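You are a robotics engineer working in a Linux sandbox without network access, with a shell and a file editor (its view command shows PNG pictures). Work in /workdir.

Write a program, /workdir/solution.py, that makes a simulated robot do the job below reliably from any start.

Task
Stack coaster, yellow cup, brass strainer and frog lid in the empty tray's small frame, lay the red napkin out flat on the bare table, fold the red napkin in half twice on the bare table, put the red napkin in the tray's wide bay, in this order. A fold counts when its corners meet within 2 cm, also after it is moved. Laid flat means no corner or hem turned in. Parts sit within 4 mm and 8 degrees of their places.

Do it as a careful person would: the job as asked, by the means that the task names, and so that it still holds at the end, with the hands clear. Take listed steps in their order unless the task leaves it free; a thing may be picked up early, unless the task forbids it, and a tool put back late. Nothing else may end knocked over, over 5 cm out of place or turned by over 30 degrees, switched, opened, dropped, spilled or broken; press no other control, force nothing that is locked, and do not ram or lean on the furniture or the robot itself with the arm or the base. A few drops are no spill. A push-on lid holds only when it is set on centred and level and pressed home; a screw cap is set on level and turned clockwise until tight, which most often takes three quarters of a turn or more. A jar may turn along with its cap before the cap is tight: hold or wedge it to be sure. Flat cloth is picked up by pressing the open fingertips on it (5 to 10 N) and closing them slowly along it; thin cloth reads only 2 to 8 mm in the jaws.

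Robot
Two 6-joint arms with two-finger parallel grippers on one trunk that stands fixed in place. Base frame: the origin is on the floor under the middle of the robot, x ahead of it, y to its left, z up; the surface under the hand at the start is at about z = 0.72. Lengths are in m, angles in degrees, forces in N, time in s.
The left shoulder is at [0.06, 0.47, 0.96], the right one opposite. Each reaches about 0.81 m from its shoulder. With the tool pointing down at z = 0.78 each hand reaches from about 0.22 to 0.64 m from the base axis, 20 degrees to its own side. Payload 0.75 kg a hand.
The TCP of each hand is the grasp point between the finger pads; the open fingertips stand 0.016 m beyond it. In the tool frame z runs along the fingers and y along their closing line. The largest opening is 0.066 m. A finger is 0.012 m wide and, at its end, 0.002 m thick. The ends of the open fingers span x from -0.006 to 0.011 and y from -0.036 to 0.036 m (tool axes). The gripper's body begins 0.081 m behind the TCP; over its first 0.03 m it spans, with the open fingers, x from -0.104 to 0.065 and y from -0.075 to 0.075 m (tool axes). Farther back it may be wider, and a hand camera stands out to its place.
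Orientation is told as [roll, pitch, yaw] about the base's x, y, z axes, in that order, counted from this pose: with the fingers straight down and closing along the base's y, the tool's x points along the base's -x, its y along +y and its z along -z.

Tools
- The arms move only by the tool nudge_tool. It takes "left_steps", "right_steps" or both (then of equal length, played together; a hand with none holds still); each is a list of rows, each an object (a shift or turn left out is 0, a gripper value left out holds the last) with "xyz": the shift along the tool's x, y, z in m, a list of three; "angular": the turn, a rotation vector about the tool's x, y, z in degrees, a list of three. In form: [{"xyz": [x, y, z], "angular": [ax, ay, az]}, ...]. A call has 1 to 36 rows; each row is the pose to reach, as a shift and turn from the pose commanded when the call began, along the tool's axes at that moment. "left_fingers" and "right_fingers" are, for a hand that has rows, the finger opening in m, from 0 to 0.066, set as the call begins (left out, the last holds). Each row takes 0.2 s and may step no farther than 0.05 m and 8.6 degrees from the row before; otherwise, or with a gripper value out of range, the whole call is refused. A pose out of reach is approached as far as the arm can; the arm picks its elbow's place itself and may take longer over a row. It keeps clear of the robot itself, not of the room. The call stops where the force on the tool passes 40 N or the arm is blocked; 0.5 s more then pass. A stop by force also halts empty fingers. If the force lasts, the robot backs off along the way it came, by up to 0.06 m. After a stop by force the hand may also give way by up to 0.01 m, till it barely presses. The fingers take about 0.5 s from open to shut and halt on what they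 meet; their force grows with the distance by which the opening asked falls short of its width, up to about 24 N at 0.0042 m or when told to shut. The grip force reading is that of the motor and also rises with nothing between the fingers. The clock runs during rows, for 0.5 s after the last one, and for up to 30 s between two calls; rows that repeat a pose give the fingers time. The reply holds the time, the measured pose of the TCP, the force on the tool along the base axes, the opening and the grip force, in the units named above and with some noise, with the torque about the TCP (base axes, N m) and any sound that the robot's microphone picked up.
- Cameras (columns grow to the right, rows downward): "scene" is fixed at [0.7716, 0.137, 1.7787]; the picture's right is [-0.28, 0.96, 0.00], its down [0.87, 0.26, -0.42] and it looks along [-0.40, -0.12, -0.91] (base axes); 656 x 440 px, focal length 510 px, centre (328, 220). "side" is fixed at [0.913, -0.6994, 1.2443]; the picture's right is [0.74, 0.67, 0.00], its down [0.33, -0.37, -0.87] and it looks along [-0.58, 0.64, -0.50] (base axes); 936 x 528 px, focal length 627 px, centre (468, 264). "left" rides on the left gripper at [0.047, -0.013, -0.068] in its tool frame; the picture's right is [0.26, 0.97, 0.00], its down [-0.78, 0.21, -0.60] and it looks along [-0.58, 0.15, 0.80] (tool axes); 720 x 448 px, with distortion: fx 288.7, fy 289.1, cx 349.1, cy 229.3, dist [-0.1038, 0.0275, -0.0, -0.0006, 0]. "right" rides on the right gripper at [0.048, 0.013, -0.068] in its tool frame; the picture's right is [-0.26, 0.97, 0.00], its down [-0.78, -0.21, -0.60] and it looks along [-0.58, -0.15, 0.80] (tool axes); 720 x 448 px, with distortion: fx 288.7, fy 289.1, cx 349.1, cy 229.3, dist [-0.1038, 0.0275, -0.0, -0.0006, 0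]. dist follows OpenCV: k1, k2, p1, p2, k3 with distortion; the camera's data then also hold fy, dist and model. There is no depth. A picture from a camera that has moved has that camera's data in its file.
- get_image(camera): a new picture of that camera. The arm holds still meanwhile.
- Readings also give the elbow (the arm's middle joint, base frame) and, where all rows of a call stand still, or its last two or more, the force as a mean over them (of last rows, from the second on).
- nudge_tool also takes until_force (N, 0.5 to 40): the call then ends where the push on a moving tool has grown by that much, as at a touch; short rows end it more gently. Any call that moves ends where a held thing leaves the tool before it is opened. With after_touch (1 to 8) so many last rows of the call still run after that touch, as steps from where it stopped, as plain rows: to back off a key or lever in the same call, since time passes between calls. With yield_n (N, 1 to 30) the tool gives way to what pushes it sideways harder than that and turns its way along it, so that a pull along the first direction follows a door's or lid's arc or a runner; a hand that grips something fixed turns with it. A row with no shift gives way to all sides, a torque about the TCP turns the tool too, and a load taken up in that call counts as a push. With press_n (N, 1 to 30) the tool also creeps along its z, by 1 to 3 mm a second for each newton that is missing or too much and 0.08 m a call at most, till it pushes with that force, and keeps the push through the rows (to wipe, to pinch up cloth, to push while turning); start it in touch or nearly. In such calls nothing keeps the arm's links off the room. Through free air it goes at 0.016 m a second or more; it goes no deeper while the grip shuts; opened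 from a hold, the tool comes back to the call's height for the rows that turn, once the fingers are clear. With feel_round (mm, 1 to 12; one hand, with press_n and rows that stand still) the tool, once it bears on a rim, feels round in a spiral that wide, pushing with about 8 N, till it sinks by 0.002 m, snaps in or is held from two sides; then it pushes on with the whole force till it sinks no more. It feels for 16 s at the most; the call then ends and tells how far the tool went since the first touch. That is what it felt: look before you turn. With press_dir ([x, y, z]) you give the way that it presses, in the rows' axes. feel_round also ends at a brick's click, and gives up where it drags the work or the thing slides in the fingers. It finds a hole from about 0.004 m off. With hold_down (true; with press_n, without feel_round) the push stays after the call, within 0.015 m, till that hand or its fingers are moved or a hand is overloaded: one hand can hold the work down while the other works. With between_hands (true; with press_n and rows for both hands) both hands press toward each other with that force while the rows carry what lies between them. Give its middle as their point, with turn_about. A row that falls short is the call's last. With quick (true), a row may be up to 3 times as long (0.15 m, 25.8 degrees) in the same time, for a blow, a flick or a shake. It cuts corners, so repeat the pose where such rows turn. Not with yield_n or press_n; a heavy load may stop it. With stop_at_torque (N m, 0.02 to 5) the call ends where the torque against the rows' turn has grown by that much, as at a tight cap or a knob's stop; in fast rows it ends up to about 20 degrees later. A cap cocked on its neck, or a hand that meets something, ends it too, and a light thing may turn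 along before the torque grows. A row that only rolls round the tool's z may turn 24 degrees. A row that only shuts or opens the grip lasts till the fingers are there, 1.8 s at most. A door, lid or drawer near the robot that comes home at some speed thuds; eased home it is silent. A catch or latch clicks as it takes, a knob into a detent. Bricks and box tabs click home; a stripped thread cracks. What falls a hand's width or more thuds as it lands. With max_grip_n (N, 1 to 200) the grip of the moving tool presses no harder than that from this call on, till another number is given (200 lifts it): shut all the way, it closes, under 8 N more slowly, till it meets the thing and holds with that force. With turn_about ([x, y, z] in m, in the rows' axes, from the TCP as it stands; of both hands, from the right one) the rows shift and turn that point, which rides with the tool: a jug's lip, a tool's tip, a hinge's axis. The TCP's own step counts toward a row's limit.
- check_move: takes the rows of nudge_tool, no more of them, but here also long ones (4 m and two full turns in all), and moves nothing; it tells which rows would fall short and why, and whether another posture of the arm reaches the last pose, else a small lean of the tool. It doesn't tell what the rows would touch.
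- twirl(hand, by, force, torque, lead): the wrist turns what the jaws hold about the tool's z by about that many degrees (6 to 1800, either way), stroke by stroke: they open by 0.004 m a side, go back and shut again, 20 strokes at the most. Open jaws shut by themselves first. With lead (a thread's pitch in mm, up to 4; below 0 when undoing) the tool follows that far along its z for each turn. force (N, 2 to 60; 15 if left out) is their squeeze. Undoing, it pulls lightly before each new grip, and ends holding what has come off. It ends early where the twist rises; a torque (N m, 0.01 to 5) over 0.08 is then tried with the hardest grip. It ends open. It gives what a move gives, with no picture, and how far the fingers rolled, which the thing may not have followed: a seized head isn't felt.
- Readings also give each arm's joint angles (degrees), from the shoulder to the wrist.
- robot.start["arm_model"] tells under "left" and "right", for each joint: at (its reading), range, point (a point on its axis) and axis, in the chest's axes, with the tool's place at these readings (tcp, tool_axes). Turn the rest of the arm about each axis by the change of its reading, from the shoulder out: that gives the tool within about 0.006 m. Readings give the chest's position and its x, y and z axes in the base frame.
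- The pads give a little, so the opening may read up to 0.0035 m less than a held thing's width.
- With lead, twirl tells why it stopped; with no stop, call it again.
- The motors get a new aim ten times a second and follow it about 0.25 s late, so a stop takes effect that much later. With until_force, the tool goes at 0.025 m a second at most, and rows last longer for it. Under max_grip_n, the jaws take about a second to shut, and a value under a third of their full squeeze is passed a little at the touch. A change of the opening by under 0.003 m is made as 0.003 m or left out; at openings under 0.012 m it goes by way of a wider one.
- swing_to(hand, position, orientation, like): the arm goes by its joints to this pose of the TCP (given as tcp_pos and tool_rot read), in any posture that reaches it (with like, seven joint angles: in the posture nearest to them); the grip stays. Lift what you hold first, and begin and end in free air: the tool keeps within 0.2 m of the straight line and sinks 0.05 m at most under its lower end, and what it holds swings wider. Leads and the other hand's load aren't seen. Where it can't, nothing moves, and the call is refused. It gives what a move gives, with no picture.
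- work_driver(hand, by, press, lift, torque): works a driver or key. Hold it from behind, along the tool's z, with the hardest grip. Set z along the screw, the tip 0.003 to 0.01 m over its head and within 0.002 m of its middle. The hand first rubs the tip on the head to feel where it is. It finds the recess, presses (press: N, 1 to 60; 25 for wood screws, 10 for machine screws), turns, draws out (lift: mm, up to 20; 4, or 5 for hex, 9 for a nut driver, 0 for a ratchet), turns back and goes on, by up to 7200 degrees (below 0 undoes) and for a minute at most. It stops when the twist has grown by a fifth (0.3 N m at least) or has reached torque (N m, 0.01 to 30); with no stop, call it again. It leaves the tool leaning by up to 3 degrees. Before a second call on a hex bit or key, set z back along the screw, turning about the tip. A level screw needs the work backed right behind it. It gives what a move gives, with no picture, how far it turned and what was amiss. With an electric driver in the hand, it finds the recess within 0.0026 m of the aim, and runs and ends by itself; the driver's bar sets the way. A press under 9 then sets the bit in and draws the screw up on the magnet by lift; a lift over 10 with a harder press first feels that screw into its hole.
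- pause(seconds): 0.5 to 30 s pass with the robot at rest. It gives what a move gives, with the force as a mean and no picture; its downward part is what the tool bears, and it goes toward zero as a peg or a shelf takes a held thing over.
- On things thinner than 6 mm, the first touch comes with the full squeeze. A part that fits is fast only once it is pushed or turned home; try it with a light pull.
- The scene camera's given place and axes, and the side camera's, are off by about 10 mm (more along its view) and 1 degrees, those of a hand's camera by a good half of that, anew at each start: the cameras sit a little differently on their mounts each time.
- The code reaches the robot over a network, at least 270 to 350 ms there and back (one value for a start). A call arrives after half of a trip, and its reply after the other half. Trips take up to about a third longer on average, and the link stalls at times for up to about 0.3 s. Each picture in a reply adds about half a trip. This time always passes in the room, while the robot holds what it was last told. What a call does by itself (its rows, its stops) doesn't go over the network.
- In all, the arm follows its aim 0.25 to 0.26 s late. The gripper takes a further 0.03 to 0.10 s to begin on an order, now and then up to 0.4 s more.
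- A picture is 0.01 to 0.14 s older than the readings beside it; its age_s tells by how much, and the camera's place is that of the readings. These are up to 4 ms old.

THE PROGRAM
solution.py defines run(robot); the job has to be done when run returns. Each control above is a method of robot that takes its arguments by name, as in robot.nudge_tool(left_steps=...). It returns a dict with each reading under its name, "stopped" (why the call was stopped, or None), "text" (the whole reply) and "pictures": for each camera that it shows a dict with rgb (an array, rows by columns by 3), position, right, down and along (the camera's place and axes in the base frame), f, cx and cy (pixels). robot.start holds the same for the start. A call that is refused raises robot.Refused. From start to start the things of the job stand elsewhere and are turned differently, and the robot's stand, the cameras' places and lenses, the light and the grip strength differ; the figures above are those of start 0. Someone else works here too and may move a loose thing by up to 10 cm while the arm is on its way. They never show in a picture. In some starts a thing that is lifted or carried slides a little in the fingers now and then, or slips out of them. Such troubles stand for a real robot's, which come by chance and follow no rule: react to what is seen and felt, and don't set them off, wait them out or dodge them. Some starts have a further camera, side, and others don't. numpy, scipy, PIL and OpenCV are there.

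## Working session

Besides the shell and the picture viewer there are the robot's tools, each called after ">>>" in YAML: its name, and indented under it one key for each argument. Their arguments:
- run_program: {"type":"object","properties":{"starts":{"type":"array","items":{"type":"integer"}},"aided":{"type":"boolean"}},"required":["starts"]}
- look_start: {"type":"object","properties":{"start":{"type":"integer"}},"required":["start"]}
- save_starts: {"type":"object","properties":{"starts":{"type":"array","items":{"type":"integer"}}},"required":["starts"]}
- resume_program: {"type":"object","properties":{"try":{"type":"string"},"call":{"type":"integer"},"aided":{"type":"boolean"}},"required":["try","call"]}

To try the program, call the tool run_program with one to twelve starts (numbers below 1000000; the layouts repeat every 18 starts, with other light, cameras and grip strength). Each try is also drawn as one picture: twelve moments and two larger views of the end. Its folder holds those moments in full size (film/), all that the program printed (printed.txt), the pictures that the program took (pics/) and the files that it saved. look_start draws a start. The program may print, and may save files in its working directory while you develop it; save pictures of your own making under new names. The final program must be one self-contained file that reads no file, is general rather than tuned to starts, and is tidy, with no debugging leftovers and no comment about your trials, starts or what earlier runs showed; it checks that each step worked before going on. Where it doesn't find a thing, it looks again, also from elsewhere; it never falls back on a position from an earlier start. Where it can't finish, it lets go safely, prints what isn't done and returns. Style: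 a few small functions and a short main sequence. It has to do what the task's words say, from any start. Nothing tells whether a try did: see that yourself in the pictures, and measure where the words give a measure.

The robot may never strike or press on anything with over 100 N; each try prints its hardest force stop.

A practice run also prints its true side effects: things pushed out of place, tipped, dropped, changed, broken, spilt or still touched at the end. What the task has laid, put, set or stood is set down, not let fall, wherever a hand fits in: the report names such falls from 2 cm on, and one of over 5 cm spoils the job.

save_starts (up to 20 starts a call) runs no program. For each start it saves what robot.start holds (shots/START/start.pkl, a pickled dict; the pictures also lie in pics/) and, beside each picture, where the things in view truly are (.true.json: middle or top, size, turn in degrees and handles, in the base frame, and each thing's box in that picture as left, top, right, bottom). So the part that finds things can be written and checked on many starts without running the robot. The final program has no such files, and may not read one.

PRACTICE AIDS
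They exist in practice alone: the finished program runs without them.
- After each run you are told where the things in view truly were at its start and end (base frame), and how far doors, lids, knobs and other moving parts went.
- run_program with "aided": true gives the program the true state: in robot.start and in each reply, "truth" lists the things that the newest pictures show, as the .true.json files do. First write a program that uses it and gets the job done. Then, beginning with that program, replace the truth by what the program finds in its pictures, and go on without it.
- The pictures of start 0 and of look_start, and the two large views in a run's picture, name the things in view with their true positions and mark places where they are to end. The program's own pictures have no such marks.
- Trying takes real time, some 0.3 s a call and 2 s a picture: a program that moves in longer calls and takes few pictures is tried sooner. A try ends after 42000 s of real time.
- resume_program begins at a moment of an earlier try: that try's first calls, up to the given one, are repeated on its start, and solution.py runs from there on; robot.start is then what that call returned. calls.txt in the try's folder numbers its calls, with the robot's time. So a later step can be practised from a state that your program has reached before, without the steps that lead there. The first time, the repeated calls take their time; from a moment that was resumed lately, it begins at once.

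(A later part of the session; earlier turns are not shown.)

```bash
cd /workdir && cat src/h_fold.py && cat src/g_lay.py
```

```text
# ---------------------------------------------------------------- the first fold
# The hands pinch both ends of the napkin's middle line and lift it by them. Then they draw it toward the robot
# and down, so that the two hanging halves come to lie on each other.
P = {}

RIDGE = (0.001, 20, 6, 3)    # how readily hands yield that hold this line
HEMS = ([0, 3], [1, 2])      # near and far corner of the left and the right hem
# Stations of the draw: distance from its end, height, and tilt of the hands.
DRAW = [(.215, .15, 10), (.21, .128, 10), (.16, .105, 12), (.11, .083, 17), (.055, .055, 25), (0, .02, 35)]


def radial(arm, point, line):
    """The heading along a line that points away from the arm's shoulder."""
    outward = heading(point - arm.shoulder)
    return outward + wrap(line - outward, 180)


def hem_axes(corners, hem):
    """The directions along a hem, and out of the cloth there."""
    near, far = corners[hem]
    along = unit(far - near)
    return along, np.cross(along, UP) * np.sign(np.cross(along, UP) @ (near - corners.mean(0)))


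def hem_ends(outlines, corners, hem):
    """Both ends of a hem, each in the outline for its corner; None where hidden."""
    along, out = hem_axes(corners, hem)
    return [outlines[k].farthest(corners[k], way * along + .3 * out) for k, way in zip(hem, (-1, 1))]


def corner_outlines(rig, corners, hems):
    """The napkin's outline at both ends of each hand's hem, as that hand sees it from above."""
    outlines, line = {}, heading(corners[0] - corners[1])
    for ends in zip(*hems.values()):
        rig.travel({arm: aimed(at_height(corners[k], 0), radial(arm, corners.mean(0), line), 0, .09)
                    for arm, k in zip(hems, ends)}, over=.07, grip=.06)
        for arm, k in zip(hems, ends):
            outlines[k] = Outline(rig.look(arm), .6 * corners[k] + .4 * corners.mean(0), .14)
    return outlines


def hem_middle(whole, outlines, corners, hem):
    """The point that is to be pinched on a hem; None if the hem is not where it was."""
    (along, out), ends = hem_axes(corners, hem), hem_ends(outlines, corners, hem)
    if any(end is None for end in ends):
        return None
    quarter = max(norm(ends[1] - ends[0]), .26) / 4
    middle = ends[1] - along * (quarter + .0698) if hem == HEMS[0] else ends[0] + along * (quarter + .066)
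    rim = np.vstack([whole.rim] + [outlines[k].rim[outlines[k].real] for k in hem]) - middle
    rim = rim[(np.abs(rim @ along) < .03) & (np.abs(rim @ out) < .035)]
    if len(rim) < 30:
        return None
    return at_height(middle + out * (np.median(rim @ out) - .014), .002)


def line_grips(rig, points, width):
    """Both hands' poses on two points: in reach, clear of each other and leaning inward a little."""
    leans, line = np.arange(-50, 51, 5), heading(points[0] - points[1])
    picks = np.indices((len(leans), len(leans))).reshape(2, -1)
    poses = {arm: np.array([tilted(edge_pose(point, radial(arm, np.mean(points, 0), line), lean), line - 90, P.get('bias', .8)) for lean in leans])[pick]
             for arm, point, pick in zip(rig.arms, points, picks)}
    strain = rig.room.strain(poses, dict.fromkeys(poses, width + .008), rig.arms).max(1)
    best = np.argmin(((np.abs(leans) - 15) ** 2 + 30 * (leans < 0) + 500 * (np.abs(leans) < 15))[picks].sum(0) / 1e6 + strain)
    DBG('grips', leans[picks[:, best]], strain[best], points)
    return {arm: poses[arm][best] for arm in poses} if strain[best] < Room.MARGIN else None


def bear_down(rig, shifts, grip=None, force=8):
    """Presses the hands on the table while their fingertips swing along it, about the point where the arm gives."""
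    swings = {arm: np.r_[shift[:2], 0, np.cross(shift, UP) / .28] for arm, shift in shifts.items()}
    down = -unit(sum(arm.pose[2, :3] for arm in shifts))
    rig.send({arm: [arm.row(nudged(arm.sent, swing * share)) for share in (.5, 1, 1)] for arm, swing in swings.items()},
             grip, {"press_n": force, "press_dir": down.tolist()})


def ease_off(rig, arms):
    """Raises pressed hands until their fingertips just leave the table."""
    pressed = now(arms)
    for _ in range(8):
        if low := {arm: pose for arm, pose in pressed.items() if arm.tip[2] < pose[2, 3] + .0007}:
            rig.move(lifted(low, .0025))
    DBG('eased', pressed)


def land(rig, arm, goal):
    """Presses the open fingertips on the cloth, again and again until they are centred on the goal."""
    aim, inward = goal, unit((arm.shoulder - goal[:3, 3]) * [1, 1, 0])
    for attempt in range(3):
        for height in (.05, .03)[not attempt:]:
            rig.move(lifted({arm: aim}, height))
        rig.move({arm: aim}, speed=0.04, free=False)
        bear_down(rig, {arm: inward * .0056})
        miss = (arm.tip - goal[:3, 3]) * [1, 1, 0]
        DBG('land', arm, goal)
        if abs(miss @ goal[:3, 1]) < .002 and norm(miss) < .0045:
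            break
        aim = shifted(aim, -.55 * miss)


def pinch_line(rig, goals, width):
    """Shuts both hands on the cloth, so that one straight ridge rises between them."""
    rig.travel(lifted(goals, .04), over=.06, give=RIDGE, grip=width, max_grip_n=200)
    DBG('before', goals, width)
    for arm in sorted(goals, key=lambda arm: goals[arm][0, 3]):
        land(rig, arm, goals[arm])
    DBG('stage', goals, width)
    for share in P.get('grips', (.75, .5)):
        shifts = {arm: goal[:3, 1] * ((goal[:3, 3] - arm.tip) @ goal[:3, 1]) * .8 for arm, goal in goals.items()}
        bear_down(rig, shifts, share * width)
        DBG('stage', goals, width)
    ease_off(rig, goals)
    rig.stay(goals, grip=0)


def pinch_middle(rig):
    """Pinches the napkin's middle line, anew if it slips, and pulls it taut.

    Returns the poses of the hands as if they held it so on the table, or None.
    """
    for width in (.033, .036, .039):
        whole = overview(rig)
        corners = whole.corners()
        outlines = corner_outlines(rig, corners, dict(zip(rig.arms, HEMS)))
        points = [hem_middle(whole, outlines, corners, hem) for hem in HEMS]
        if any(point is None for point in points) or not (goals := line_grips(rig, points, width)):
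            continue
        line = points[0] - points[1]
        pull = unit(line) * np.clip(.26 - norm(line), .01, .03) / 2
        held = {arm: shifted(goals[arm], pull * side) for arm, side in zip(rig.arms, (1, -1))}
        pinch_line(rig, goals, width)
        for wider, (arm, hem, point) in product((.003, .006, .003), zip(rig.arms, HEMS, points)):
            if not has_cloth(arm):
                moved = hem_middle(whole, corner_outlines(rig, corners, {arm: hem}), corners, hem)
                if moved is not None:
                    pinch_line(rig, {arm: shifted(goals[arm], moved - point)}, width + wider)
        if has_cloth(*rig.arms):
            rig.steer(lifted(now(rig.arms), .015), lifted(held, .03), give=RIDGE, speed=0.06)
            DBG('trial')
            if has_cloth(*rig.arms):
                return held
            rig.steer(lifted(goals, .002), give=RIDGE, speed=0.05, free=False)
        bear_down(rig, {arm: 0 * UP for arm in rig.arms}, width)
        let_go(rig, rig.arms, width)
    return None


def carried(held, place, yaw, tilt):
    """The hands that hold a line, moved so that it lies at a place across a heading, and tilted toward that."""
    left, right = (pose[:3, 3] for pose in held.values())
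    motion = level(place, yaw) @ np.linalg.inv(level(at_height((left + right) / 2, 0), heading(left - right) - 90))
    return {arm: tilted(motion @ pose, yaw, tilt) for arm, pose in held.items()}


def draw_stations(held, end):
    return [carried(held, end + [ahead, 0, height], 0, tilt) for ahead, height, tilt in DRAW]


def draw_ends(rig):
    """Points where the draw can end, each with a cost: best with a gap to the dish, and in reach of the left hand."""
    x = max(rig.room.edge + .016, .305)
    low, high = lane(rig.room, x, SIDE / 2 + .012)
    ends = [at_height([x + ahead, aside], 0)
            for aside in np.linspace(max(low, -.1), max(min(high, .12), low), 13) for ahead in (0, .012, .025)]
    return [(abs(end[1] - max(.045, low + .07)) + abs(end[0] - .33) + 4 * max(norm((end - rig.left.shoulder)[:2]) - .55, 0), end)
            for end in ends]


def easiest_end(rig, held):
    """The end of the draw for which the hands have to turn aside least."""
    def cost(option):
        stations = fill(draw_stations(held, option[1]), 0.04, 12)
        eased, strain = rig.ease(stations, RIDGE)
        twist = max(norm(gap(planned[arm], poses[arm])[1][::2]) for planned, poses in zip(stations, eased) for arm in held)
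        return option[0] + 15 * strain + .2 * twist

    return min(draw_ends(rig), key=cost)[1]


def draw_down(rig, held):
    """Lifts the pinched line, draws the napkin down toward the robot and lets go."""
    line = rig.left.tip - rig.right.tip
    (ahead, height, tilt), yaw, end = DRAW[0], wrap(heading(line) - 90), easiest_end(rig, held)
    first, last = at_height(rig.right.tip + line / 2, height), end + [ahead, 0, height]
    rig.steer(lifted(held, height - .005), give=RIDGE, speed=0.08)
    rig.steer(*[carried(held, first + (last - first) * share ** 2, yaw * (1 - share), tilt * share)
                for share in (.25, .5, .75, 1)], give=RIDGE, speed=0.1)
    DBG('hang')
    rig.steer(*draw_stations(held, end)[1:], give=RIDGE, speed=0.06)
    DBG('down', end)
    rig.stay(rig.arms, grip=.025)
    rig.steer({arm: shifted(arm.pose, [-.012, 0, .03]) for arm in rig.arms}, speed=0.05)
    rig.steer(lifted(now(rig.arms), .05), give=FREE)


def fold_once(rig):
    """Folds the flat napkin in half. True if it then lies as a neat strip."""
    held = pinch_middle(rig)
    if not held:
        return False
    draw_down(rig, held)
    return overview(rig).fills(.283, .143, .018)


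# ---------------------------------------------------------------- laying the napkin out

def lane(room, x, half):
    """The lowest and highest y along which a thing of this half width can be drawn over bare table toward x."""
    free = [y for y in np.arange(DISH.place[1], TRAY.place[1], .005)
            if room.bare([at_height([x + ahead, y], 0) for ahead in np.arange(0, SIDE, .02)], 0.005)]
    if len(free) * .005 < SIDE:
        raise Trouble("there is no room on the table for the napkin")
    half = min(half, (free[-1] - free[0]) / 2)
    return free[0] + half, free[-1] - half


def lay_site(room):
    """Where the middle of the flat napkin's near hem is to lie."""
    x = max(room.edge + .035, .29)
    return at_height([x, np.clip(0, *lane(room, x, SIDE / 2 + .05))], 0)


def take_wad(rig, arm, wad, yaw):
    """Pinches a wad of the heaped napkin lightly, at about this heading."""
    goal = cheapest(rig, arm, [(abs(turn_) + lean, hand_pose(wad, yaw + turn_, lean))
                               for turn_ in range(-70, 71, 10) for lean in range(0, 41, 5)], .06)
    rig.travel({arm: shifted(goal, UP * .07)}, grip=.06, max_grip_n=12)
    if rig.room.top_near(wad, 0) > TABLE and not still_there(DISH, rig.look(arm)):
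        return False
    rig.lower({arm: goal}, hover=.035, within=.002)
    rig.press(arm, 6, 3)
    rig.press(arm, 6, 1, grip=0)
    return arm.width > .001


def draw_out(rig, heap, site):
    """Draws the heap low out of the dish and round a bend, hand after hand, so that two corners trail flat."""
    yaw, y = DISH.yaw + 90, min(TRAY.place[1] - .225, DISH.place[1] + .39)
    wad = at_height(heap + toward(yaw - 10) * .043, .075)
    out = wad + toward(max(yaw, 70)) * .13
    bend = at_height([max(site[0] + .075, out[0] + out[1] + .04 - y), y], .065)
    way = [(wad, yaw), *zip(np.linspace(out, bend - [0, .04, 0], 6), np.linspace(yaw, 88, 6)),
           (bend + [.025, -.01, 0], 70), (bend + [.095, 0, -.015], 50)]
    for arm, about in ((rig.right, 0), (rig.left, -180)):
        part = list(takewhile(lambda station: norm((station[0] - arm.shoulder)[:2]) < .7, way))
        if len(part) < 2 or not take_wad(rig, arm, at_height(part[0][0], .008), part[0][1] + about):
            return
        twist, way = heading(arm.pose[:3, 1]) - 90 - part[0][1], way[len(part) - 1:]
        part.append((at_height(part[-1][0], .015), part[-1][1]))
        rig.steer(*[{arm: hand_pose(tip, yaw + twist, 10)} for tip, yaw in part], speed=0.1, free=False)
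        let_go(rig, [arm])
        park(rig)


def lies_open(room, outline):
    """Whether the napkin lies stretched out on the bare table, square to the robot."""
    corners = outline.corners()
    return (outline.fills(.28, .27, .02) and outline.area > .062 and room.bare(.92 * corners + .08 * outline.middle, 0)
            and abs(heading(corners[2:].sum(0) - corners[:2].sum(0))) < 12)


def dog_ear(outline):
    """Where a turned-up corner of the open napkin belongs, and the way there from its fold; or None."""
    for corner, ways in zip(outline.corners(), outline.ways()):
        place, way = outline.squared(corner, ways, .05), unit(ways.sum(0))
        if place is not None and not outline.tip_near(corner, .012, span=16, widest=113):
            return place, way * ((place - corner) @ way)
    return None


def handy(rig, arm, tip, inward, margin=.012, cost=110):
    """Whether a hand can pinch a corner there."""
    return rig.room.bare([tip], margin) and stance(rig, arm, tip, inward)[0] < cost


def fetch(rig, arm, tip, inward):
    """Draws a corner over the bare table into the reach of the hand that is to pinch it."""
    point, shifts = tip + toward(inward) * .035, [toward(way) * by for way in range(0, 360, 20) for by in np.arange(.04, .21, .02)]
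    for shift in sorted(shifts, key=lambda shift: norm(tip + shift - arm.shoulder) + 2 * norm(shift)):
        if handy(rig, arm, tip + shift, inward, .02, 100):
            bare = [place for place in np.linspace(point, point + toward(inward) * .1, 6) if rig.room.bare([place], .025)]
            return bare and tow(rig, bare[0], shift)


def best_pair(rig, outline, tried, slant):
    """A corner for each hand: best both ends of a straight hem, and not at places that have been tried.

    The hem that trailed out of the dish is the one without twists. slant tells how it was last left.
    """
    def cost(pair):
        chord = pair[1].tip - pair[0].tip
        first, last = (np.argmin(norm(outline.rim - corner.tip)) for corner in pair)
        rim = np.roll(outline.rim, -first, 0)[:(last - first) % len(outline.rim) + 1]
        bulge, askew = np.abs(np.cross(rim - rim[0], unit(chord))).max(), wrap(heading(chord) + 90)
        return (bulge + max(.17 - norm(chord), 0) / 2 + np.interp(askew, [-180, -105, 0, 105, 180], [.3, 0, 0, .005, .3])
                + sum(max(angle - 98, 0) / 600 - .02 * handy(rig, arm, tip, inward) for arm, (tip, inward, angle) in zip(rig.arms, pair))
                + abs(askew - slant) / 700
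                + sum(.03 for tips in tried if norm(tips - [corner.tip for corner in pair]).max() < .045))

    pairs = [pair for pair in permutations(outline.tips(widest=140), 2) if norm(pair[0].tip - pair[1].tip) > .1]
    if not pairs:
        raise Trouble("cannot see two corners of the napkin")
    return min(pairs, key=cost)


def straighten(rig, corner):
    """Pulls the hem straight between the right hand and its other corner, and returns that as it then lies."""
    anchor, arm = corner.tip + [1.3 * max(rig.room.edge + .025 - corner.tip[0], 0), 0, 0], rig.right
    chord = arm.tip - anchor
    if norm(chord) > .23:
        return corner
    way, yaw = heading(chord) + np.clip(wrap(-40 - heading(chord)), -25, 25), heading(arm.pose[:3, 1]) - 90
    rig.steer(lifted(now([arm]), .04), *[
        {arm: hand_pose(at_height(anchor + toward(way) * away, height), yaw + share * wrap(way + 135 - yaw), 10)}
        for away, height, share in ((.205, .1, .6), (.235, .08, 1), (.24, .04, 1))], speed=0.1, free=False)
    corner = Outline(rig.look(), anchor, .18).tip_near(anchor + toward(way - 90) * .04, .1, widest=125)
    DBG('pulled', corner, way)
    return corner


def spread(rig, site, half):
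    """Lifts the napkin by the two held corners, twice half apart, and lays it down from its far hem to the site."""
    def hem(ahead, height, lean=10):
        return {arm: hand_pose(site + [ahead, half * side, height + arm.floor], -45 * side, lean)
                for arm, side in zip(rig.arms, (1, -1))}

    far = min(.345, .675 - site[0])
    rig.steer(lifted(now(rig.arms), .04), speed=0.08)
    rig.steer(hem(.08, .15), hem(.2, .31, 35), hem(far, .30, 55), give=(0.003, 15, 20, 15), free=False)
    rig.steer(hem(far - .005, .245, 55), hem(.205, .21, 35), hem(.125, .16, 20), hem(.055, .08), hem(.012, .025),
              give=(0.002, 15, 20, 15), speed=0.1, free=False)
    rig.steer(hem(.002, .006), speed=0.06, free=False)


def lay_by(rig, pair, site):
    """Lays the napkin out by two corners. False if it did not come to that."""
    DBG('hem', dict(zip(rig.arms, pair)))
    for arm, (tip, inward, _), least in zip(rig.arms, pair, (rig.room.edge + .02, 0)):
        if not handy(rig, arm, np.maximum(tip, [least, -1, 0]), inward):
            fetch(rig, arm, tip, inward)
            return False
    other = pinch_corner(rig, rig.right, pair[1]) and straighten(rig, pair[0])
    if not (other and has_cloth(rig.right) and pinch_corner(rig, rig.left, other)):
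        return False
    sharp = max(other.angle, pair[1].angle) < 110
    spread(rig, site, HOLD if sharp else np.clip(norm(rig.left.tip - rig.right.tip) / 2, .085, HOLD))
    rig.steer({rig.left: shifted(tilted(rig.left.pose, 135, P.get('back', 25)), -UP * .003)}, speed=0.06, free=False)
    DBG('release', rig.left)
    return True


def lay_out(rig):
    """Lays the napkin out flat on the bare table."""
    tried, slant, strokes = [], 0, count()
    for attempt in range(P.get('lay', 14)):
        outline, site = overview(rig), lay_site(rig.room)
        is_open, ear = lies_open(rig.room, outline), dog_ear(outline)
        stroking = is_open and ear and next(strokes) % 3 < 2
        if is_open and not stroking and (not ear or norm(ear[1]) < .02):
            return
        with suppress(Trouble):
            if stroking:
                stroke_out(rig, *ear)
            elif norm((outline.middle - DISH.place)[:2]) < .12:
                slant = 60
                draw_out(rig, overview(rig, .02).middle, site)
            else:
                pair = best_pair(rig, outline, tried, slant)
                tried.append(np.array([corner.tip for corner in pair]))
                slant *= not lay_by(rig, pair, site)
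        let_go(rig, rig.arms)
    raise Trouble("the napkin does not lie flat")
```

```bash
cd /workdir && cat src/a_base.py src/b1_room.py src/b2_robot.py
```

```text
"""Stacks a guest tea set in its tray, then lays out, folds and stows the napkin.

The scene camera finds things and checks each step; the hand cameras calibrate the arms
and measure close up. A hand's pose is that of the point between its fingertips.
Lengths are in metres and angles in degrees unless a comment says otherwise.
"""
import copy
from collections import namedtuple
from contextlib import suppress
from functools import partial
from itertools import count, permutations, product, takewhile

import cv2
import numpy as np
from scipy import ndimage
from scipy.optimize import least_squares
from scipy.spatial.transform import Rotation

TABLE = 0.72                 # height of the table top
TIP = 0.016                  # fingertips beyond the TCP
OPEN = 0.066                 # largest finger opening
UP = np.array([0.0, 0.0, 1.0])


class Trouble(Exception):
    """A step that could not be done."""


# ---------------------------------------------------------------- geometry

def turn(vector):
    """Rotation matrix of a rotation vector in radians."""
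    return cv2.Rodrigues(np.asarray(vector, float))[0]


def frame(rotation=np.eye(3), position=(0, 0, 0)):
    pose = np.eye(4)
    pose[:3, :3], pose[:3, 3] = rotation, position
    return pose


def level(position, yaw=0.0):
    return frame(turn(UP * np.radians(yaw)), position)


def hand_pose(tip, yaw=0.0, lean=0.0):
    """Fingers down, closing across the heading yaw and leaning toward it."""
    return level(tip, yaw) @ frame(turn([0, -np.radians(lean), 0]) @ np.diag([-1.0, 1, -1]))


def aimed(target, yaw, lean, away):
    """A hand pose at a distance from the target, which then shows clear of the fingers in its camera."""
    return hand_pose(target, yaw, lean) @ frame(position=[0.3 * away - 0.014, 0, -away])


def shifted(pose, by):
    return frame(position=by) @ pose


def nudged(pose, change):
    """The pose after a shift and a turn (radians) about its own origin."""
    return frame(turn(change[3:]) @ pose[:3, :3], pose[:3, 3] + change[:3])


def tilted(pose, yaw, tilt):
    """The hand with its fingers swung toward a heading."""
    return nudged(pose, np.r_[0, 0, 0, -toward(yaw + 90) * np.radians(tilt)])


def apply(pose, points):
    return np.asarray(points) @ pose[:3, :3].T + pose[:3, 3]


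def gap(a, b):
    """Shift and rotation vector (radians) from pose a to pose b, in base axes."""
    return b[:3, 3] - a[:3, 3], Rotation.from_matrix(b[:3, :3] @ a[:3, :3].T).as_rotvec()


def between(a, b, share):
    shift, spin = gap(a, b)
    return frame(turn(spin * share) @ a[:3, :3], a[:3, 3] + shift * share)


def norm(v):
    return np.linalg.norm(v, axis=-1)


def dot(a, b):
    return np.sum(a * b, axis=-1)


def unit(v):
    return v / (norm(v)[..., None] + 1e-12)


def heading(v):
    return np.degrees(np.arctan2(v[1], v[0]))


def toward(yaw):
    return np.array([np.cos(np.radians(yaw)), np.sin(np.radians(yaw)), 0.0])


def wrap(angle, period=360):
    return (angle + period / 2) % period - period / 2


def at_height(point, height):
    return np.array([point[0], point[1], TABLE + height])


# ---------------------------------------------------------------- keeping clear

def hand_balls():
    """Balls that enclose a hand, fingers first: x, y, z and radius in its frame, and the side it opens to."""
    fingers = [(0, side * r / 2, -back, r, side) for back, r in ((.03, .009), (.055, .015), (.08, .021))
               for side in (-1, 1)]
    rail = [(x, y, -.11, .017, 0) for x in (-.015, .015) for y in (-.06, -.03, 0, .03, .06)]
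    camera = [(x, y, -.093, .016, 0) for x in (.04, .053) for y in (-.012, .012)]
    rest = [(-.05, 0, -.125, .025, 0), (-.085, 0, -.125, .028, 0), (-.085, 0, -.15, .025, 0),
            (0, 0, -.15, .04, 0), (0, 0, -.19, .04, 0)]
    return np.array(fingers + rail + camera + rest)


class Room:
    """What the arms must keep clear of, and how far poses fail to."""

    BALLS = hand_balls()
    RADII = np.r_[BALLS[:, 3], [.04] * 5]
    MARGIN = 0.007

    def __init__(self):
        self.boxes, self.edge = {}, None
        self.put("platform", [-.04, 0, .805], [.218, .62, .046])

    def put(self, name, middle, half, yaw=0.0):
        self.boxes[name] = (level(middle, yaw), np.array(half))

    def top_near(self, point, radius):
        """The height of the tallest thing on the table within a radius of a point."""
        return max([TABLE] + [pose[2, 3] + half[2] for pose, half in self.boxes.values() if norm(
            np.maximum(np.abs((point - pose[:3, 3]) @ pose[:3, :2]) - half[:2], 0)) <= radius])

    def bare(self, points, margin):
        """Whether all points lie on the bare table, with a margin to its edge and to the things on it."""
        return all(point[0] > self.edge + margin and self.top_near(point, margin) == TABLE for point in points)

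    def arm_strain(self, arm, poses, width, stretch=0):
        """For a stack of poses: the centres of the arm's balls, and by how much each limit is passed."""
        elbow, wrist, angles = arm.posture(poses)
        local = self.BALLS[:, :3] + np.outer(self.BALLS[:, 4], [0, width / 2, 0])
        hand = np.einsum("nij,kj->nki", poses[:, :3, :3], local) + poses[:, None, :3, 3]
        balls = np.hstack([hand, wrist[:, None] + (elbow - wrist)[:, None] * np.linspace(0, 1, 5)[:, None]])
        out, rise = norm((wrist - arm.shoulder)[:, None, :2]), wrist[:, 2:] - arm.shoulder[2]
        span = np.hypot(out, rise)
        down, aside = angles[:, 1:2] * np.cos(np.radians(angles[:, :1])), angles[:, 1:2] * np.sin(np.radians(angles[:, :1]))
        over = [span - 0.57 - stretch, 0.2 - span, (np.abs(angles[:, 1:]) - [118, 162]) / 500, (29 - down - np.hypot(aside, 10)) / 500,
                np.hypot(out - 0.302, np.minimum(rise - 0.047, 0)) - 0.294, (TABLE + self.MARGIN + self.RADII - balls[..., 2])[:, 6:]]
        for pose, half in self.boxes.values():
            beyond = np.abs((balls - pose[:3, 3]) @ pose[:3, :3]) - half
            over.append(self.RADII + self.MARGIN - norm(np.maximum(beyond, 0)) - np.minimum(beyond.max(-1), 0))
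        return balls, np.hstack(over)

    def strain(self, poses, widths, moving):
        """By how much the moving arms pass each limit, for stacks of poses of one or both arms."""
        parts = [self.arm_strain(arm, poses[arm], widths[arm]) for arm in poses]
        over = [part[1] for arm, part in zip(poses, parts) if arm in moving]
        if len(parts) == 2:
            apart = norm(parts[0][0][:, :, None] - parts[1][0][:, None]) - self.RADII - self.RADII[:, None]
            over.append((3 * self.MARGIN - apart.min(-1)) / 2)
        return np.maximum(np.hstack(over), 0)

    def ease(self, goals, widths, give, change=None):
        """Poses near the goals that pass no limit, the change that leads to them and the strain left.

        give tells, for each arm that may yield, how readily it does: the shift, then the turns
        about its heading, its closing line and the vertical.
        """
        scale = np.concatenate([np.r_[[g[0]] * 3, np.radians(g[1:])] for g in give.values()])
        last = np.zeros(len(scale)) if change is None else change
        change, probes = last, np.vstack([np.zeros(len(scale)), np.eye(len(scale)) * 0.01])

        def varied(changes):
            poses = {arm: np.repeat(goal[None], len(changes), 0) for arm, goal in goals.items()}
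            for arm, part in zip(give, np.split(changes * scale, len(give), 1)):
                axes = level([0, 0, 0], heading(goals[arm][:3, 1]) - 90)[:3, :3]
                tilt, spin = (Rotation.from_rotvec(part[:, 3:] * share @ axes.T) for share in ([1, 1, 0], [0, 0, 1]))
                poses[arm][:, :3, :3] = (spin * tilt).as_matrix() @ goals[arm][:3, :3]
                poses[arm][:, :3, 3] += part[:, :3]
            return poses

        for round_ in range(50):
            over = self.strain(varied(change + probes), widths, give) / 0.001
            slope = (over[1:] - over[0]) / 0.01
            step = np.linalg.solve(slope @ slope.T + np.eye(len(scale)), -slope @ over[0] - change + 0.5 * last)
            if norm(step) < 0.01:
                break
            change = change + step / max(1, norm(step) / (0.7 * 0.9 ** round_))
        poses = varied(change[None])
        return {arm: poses[arm][0] for arm in give}, change, self.strain(poses, widths, give).max()


# ---------------------------------------------------------------- the robot

# How readily a hand yields, as Room.ease takes it.
FREE = (0.01, 15, 15, 15)    # empty, in the air
HELD = (0, 15, 20, 15)       # with cloth in its fingers
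TAUT = (0.002, 15, 20, 15)   # the same, where its place matters less
LEVEL = (0, 0, 15, 4)        # both fingertips at one height


class Arm:
    """Kinematics of one arm, with its lag and the errors that its readings do not show."""

    JOINTS = [0, 1, 3, 4, 5, 6]
    # Spread of the errors: joint zeros (radians), base shift, camera shift and turn.
    SPREAD = np.array([.012, .008, .008, .04, .04, .05] + [.006] * 3 + [.004] * 3 + [.008] * 3)
    # How far friction lets each joint trail its command.
    PLAY = np.radians([.15, .65, .42, .1, .12, .1])

    def __init__(self, side, start):
        model, chest = start["arm_model"][side], np.array(start["chest position"])
        self.side = side
        self.zero = np.radians(model["at"])[self.JOINTS]
        self.limits = np.radians(model["range"])[self.JOINTS]
        self.points = np.array(model["point"])[self.JOINTS] + chest
        self.axes = unit(np.array(model["axis"])[self.JOINTS])
        tool = Rotation.from_matrix(np.array(model["tool_axes"]).T).as_matrix()
        self.tool = frame(tool, model["tcp"] + chest) @ frame(position=UP * TIP)
        self.shoulder = self.points[1]
        self.error, self.wood = np.zeros(len(self.SPREAD)), None
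        self.floor = 0.0             # how high the fingertips seem to be when they touch the table
        self.note(start)
        self.play = np.zeros(6)
        self.take_stock()

    def note(self, reply):
        angles = Rotation.from_euler("xyz", reply[self.side + "_tool_rot"], degrees=True)
        tcp = frame(angles.as_matrix() @ np.diag([-1.0, 1, -1]), reply[self.side + "_tcp_pos"])
        self.read = tcp @ frame(position=UP * TIP)
        self.joints = self.solve(self.read, np.radians(reply[self.side + "_joint angles"])[self.JOINTS])[0]
        self.width = reply[self.side + "_grip_width"]

    def take_stock(self):
        """Counts what the hand has missed so far as done, so that the next move makes up for it."""
        self.sent = self.chain(self.joints + self.play)[0]

    def chain(self, joints):
        """The hand's pose, and a point and the axis of each joint."""
        pose, points, axes = np.eye(4), [], []
        for point, axis, angle in zip(self.points, self.axes, joints - self.zero):
            points.append(apply(pose, point))
            axes.append(pose[:3, :3] @ axis)
            spin = turn(axis * angle)
            pose = pose @ frame(spin, point - spin @ point)
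        return pose @ self.tool, np.array(points), np.array(axes)

    def solve(self, pose, joints):
        """Joint angles near the given ones for a pose, and how far they miss it."""
        for _ in range(25):
            now, points, axes = self.chain(joints)
            miss = np.concatenate(gap(now, pose))
            if norm(miss) < 2e-5:
                break
            slope = np.hstack([np.cross(axes, now[:3, 3] - points), axes]).T
            step = slope.T @ np.linalg.solve(slope @ slope.T + 1e-4 * np.eye(6), miss)
            joints = np.clip(joints + step / max(1, 2 * norm(step)), *self.limits.T)
        return joints, norm(miss)

    def posture(self, poses):
        """For a stack of hand poses: elbows, wrists, and the wrist's swing, bend and roll in degrees."""
        fingers = poses[:, :3, 2]
        wrist = poses[:, :3, 3] - 0.216 * fingers
        span = norm(wrist - self.shoulder)[:, None]
        out = (wrist - self.shoulder) / span
        hinge = unit(np.cross(UP, out))
        along = (span ** 2 + 0.306 ** 2 - 0.3 ** 2) / (2 * span)
        elbow = self.shoulder + out * along + np.cross(out, hinge) * np.sqrt(np.maximum(0.306 ** 2 - along ** 2, 0))
        fore = unit(wrist - elbow)
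        axis = unit(np.cross(fore, fingers))
        swing, roll, flat = (np.arctan2(dot(np.cross(a, b), about), dot(a, b)) for a, b, about in (
            (hinge, axis, fore), (axis, poses[:, :3, 1], fingers), (hinge, poses[:, :3, 1], fingers)))
        bend = np.arccos(np.clip(dot(fore, fingers), -1, 1))
        return elbow, wrist, np.degrees([swing, bend, flat + wrap(roll - flat, 2 * np.pi)]).T

    def halfway(self, a, b):
        """A pose between two, on the way round that the wrist can roll."""
        outward = np.array([heading(pose[:3, 3] - self.shoulder) for pose in (a, b)])
        first, last = outward + wrap([heading(pose[:3, 1]) - 90 for pose in (a, b)] - outward)
        half = np.r_[0, 0, 0, UP * np.radians(last - first) / 2]
        return between(nudged(a, half), nudged(b, -half), 0.5)

    def true_pose(self, joints, error):
        return shifted(self.chain(joints + error[:6])[0], error[6:9])

    @property
    def pose(self):
        return self.true_pose(self.joints, self.error)

    @property
    def tip(self):
        return self.pose[:3, 3]

    def pressing(self, force):
        """The options that make a call press straight down."""
        return {"press_n": force, "press_dir": (-self.pose[2, :3]).tolist()}

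    def outline(self):
        """Centres and radii of balls that cover the whole arm."""
        elbow, wrist, _ = self.posture(self.pose[None])
        links = np.vstack([np.linspace(wrist[0], elbow[0], 12), np.linspace(elbow[0], self.shoulder, 10)])
        hand = Room.BALLS[:, :3] + np.outer(Room.BALLS[:, 4], [0, self.width / 2, 0])
        tips = [(0, side * self.width / 2, -back) for side in (-1, 1) for back in (.005, .017, .042)]
        return (np.vstack([apply(self.pose, np.vstack([hand, tips])), links]),
                np.r_[Room.BALLS[:, 3], [.005, .007, .012] * 2, [.03] * 12, [.045] * 10])

    def lead(self, poses):
        """Commands that take the hand truly through the poses, each with the joints' share of play."""
        joints, anchor, play, last, out = self.joints, self.joints, self.play, self.sent, []
        for pose in poses:
            joints = self.solve(shifted(pose, -self.error[6:9]), joints + self.error[:6])[0] - self.error[:6]
            moved = np.abs(joints - anchor) > 0.001
            play = np.where(moved, self.PLAY * np.sign(joints - anchor), play)
            anchor = np.where(moved, joints, anchor)
            command = self.chain(anchor + play)[0]
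            shift, spin = gap(last, command)
            last = between(last, command, 1 / max(1, norm(shift) / 0.046, norm(spin) / 0.11))
            out.append((last, play))
        return out

    def row(self, command):
        """The step from the last command to this one, as nudge_tool takes it."""
        step = frame(position=UP * TIP) @ np.linalg.inv(self.sent) @ command @ frame(position=-UP * TIP)
        return {"xyz": step[:3, 3].tolist(),
                "angular": Rotation.from_matrix(step[:3, :3]).as_rotvec(degrees=True).tolist()}


class Rig:
    """Both arms and the cameras."""

    def __init__(self, robot):
        self.robot = robot
        self.left, self.right = Arm("left", robot.start), Arm("right", robot.start)
        self.arms = (self.left, self.right)
        self.room, self.stand = Room(), Stand()
        self.slipped = False         # whether the last call ended with a part slipping out of the fingers

    def look(self, arm=None):
        """A new picture from a hand's camera, or else from the scene camera."""
        mount = arm or self.stand
        picture = self.robot.get_image(camera=mount.side)["pictures"][mount.side]
        return View(picture, mount, [other for other in self.arms if other is not arm])

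    def strain(self, stations):
        """By how much both hands would pass their limits at these stations, all in all."""
        poses = {arm: np.array([station[arm] for station in stations]) for arm in self.arms}
        return norm(self.room.strain(poses, {arm: arm.width for arm in self.arms}, self.arms).max(0))

    def ease(self, stations, give, grip=None):
        """The stations, changed so as to keep clear and in reach, and the worst strain that is left."""
        eased, change, worst = [], None, 0.0
        widths = {arm: arm.width if grip is None or arm not in stations[0] else grip for arm in self.arms}
        for goals in stations:
            poses, change, strain = self.room.ease(now(self.arms) | goals, widths, {arm: give for arm in goals}, change)
            eased.append(poses)
            worst = max(worst, strain)
        return eased, worst

    def steer(self, *stations, give=HELD, **options):
        """A move on which the hands turn aside as far as they must, and pass by a station that stops them."""
        for shift in (give[0], FREE[0]):
            way, strain = self.ease(fill([now(stations[0]), *stations], 0.04, 12), (shift, *give[1:]), options.get("grip"))
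            if strain < Room.MARGIN:
                break
        else:
            raise Trouble("no clear way for the arms")
        for attempt in range(3):
            if (through := self.move(*way, **options)) or self.slipped:
                return through
            reached = np.argmin([sum(norm(arm.tip - goal[:3, 3]) for arm, goal in goals.items()) for goals in way])
            way = way[reached + 2:] or way[-1:]
        return False

    def travel(self, goals, over=0.13, give=FREE, speed=0.17, **options):
        """Takes the hands up to a height over the table, across and down to their goals."""
        def raised(pose):
            return shifted(pose, UP * max(0, TABLE + over - pose[2, 3]))

        first, last = ({arm: raised(poses[arm]) for arm in goals} for poses in (now(goals), goals))
        halfway = {arm: arm.halfway(first[arm], last[arm]) for arm in goals}
        return self.steer(first, halfway, last, goals, give=give, speed=speed, **options)

    def move(self, *stations, speed=0.14, grip=None, free=True, **options):
        """Takes the hands through stations, each a pose for every moving arm. True unless stopped.

        What a free move misses, the next one makes up for; not so where a touch may hold it back.
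        """
        arms = list(stations[0])
        dense = fill([now(arms), *stations], 0.2 * speed, 5.0)
        plans = {arm: arm.lead([station[arm] for station in dense]) for arm in arms}
        for first in range(0, len(dense), 27):
            part = {arm: plan[first:first + 27] for arm, plan in plans.items()}
            if not self.send({arm: [arm.row(pose) for pose, _ in plan] for arm, plan in part.items()}, grip, options):
                return False
            for arm, plan in part.items():
                arm.sent, arm.play = plan[-1]
        for arm in arms:
            if free:
                arm.take_stock()
        return True

    def send(self, rows, grip, options):
        call = dict(options)
        for arm in rows:
            call[arm.side + "_steps"] = rows[arm]
            if grip is not None:
                call[arm.side + "_fingers"] = float(grip)
        try:
            reply = self.robot.nudge_tool(**call)
        except self.robot.Refused as refusal:
            raise Trouble(f"a move was refused ({refusal})")
        self.slipped = "left the tool" in (reply["stopped"] or "") and any(arm.width > .04 for arm in rows)
        short = bool(reply["stopped"]) or "out of reach" in reply["text"]
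        for arm in self.arms:
            arm.note(reply)
            if reply["stopped"] or (arm in rows and (short or "press_n" in options)):
                arm.take_stock()
        return not short

    def lower(self, goals, hover=0.005, within=0.0012, point=(0, 0, 0)):
        """Stops over the goals to correct what a point of the hand misses, then goes down. False if held up."""
        def off(arm):
            return norm(apply(arm.pose - goals[arm], point)[:2]) > within

        if not self.move(lifted(goals, hover), speed=0.045):
            return False
        for _ in range(4):
            if arms := list(filter(off, goals)):
                self.move({arm: shifted(goals[arm], UP * (arm.tip[2] - goals[arm][2, 3] - .0005)) for arm in arms})
        return self.move(goals, speed=0.02, free=False) and all(arm.tip[2] < goals[arm][2, 3] + .004 for arm in goals)

    def stay(self, arms, rows=1, grip=None, **options):
        self.send({arm: [{"xyz": [0, 0, 0]}] * rows for arm in arms}, grip, options)
        for arm in arms:
            arm.take_stock()

    def press(self, arm, force, rows, grip=None, **options):
        self.stay([arm], rows, grip, **arm.pressing(force), **options)


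def now(arms):
    return {arm: arm.pose for arm in arms}


def lifted(poses, height):
    return {arm: shifted(pose, UP * height) for arm, pose in poses.items()}


def fill(stations, shift, spin):
    """The stations after the first, with more between them so that no step exceeds shift or spin."""
    dense = []
    for last, goals in zip(stations, stations[1:]):
        gaps = [gap(last[arm], goals[arm]) for arm in goals]
        steps = max(1, int(np.ceil(max(max(norm(s) / shift, np.degrees(norm(r)) / spin) for s, r in gaps))))
        dense += [{arm: between(last[arm], goals[arm], (k + 1) / steps) for arm in goals} for k in range(steps)]
    return dense
```

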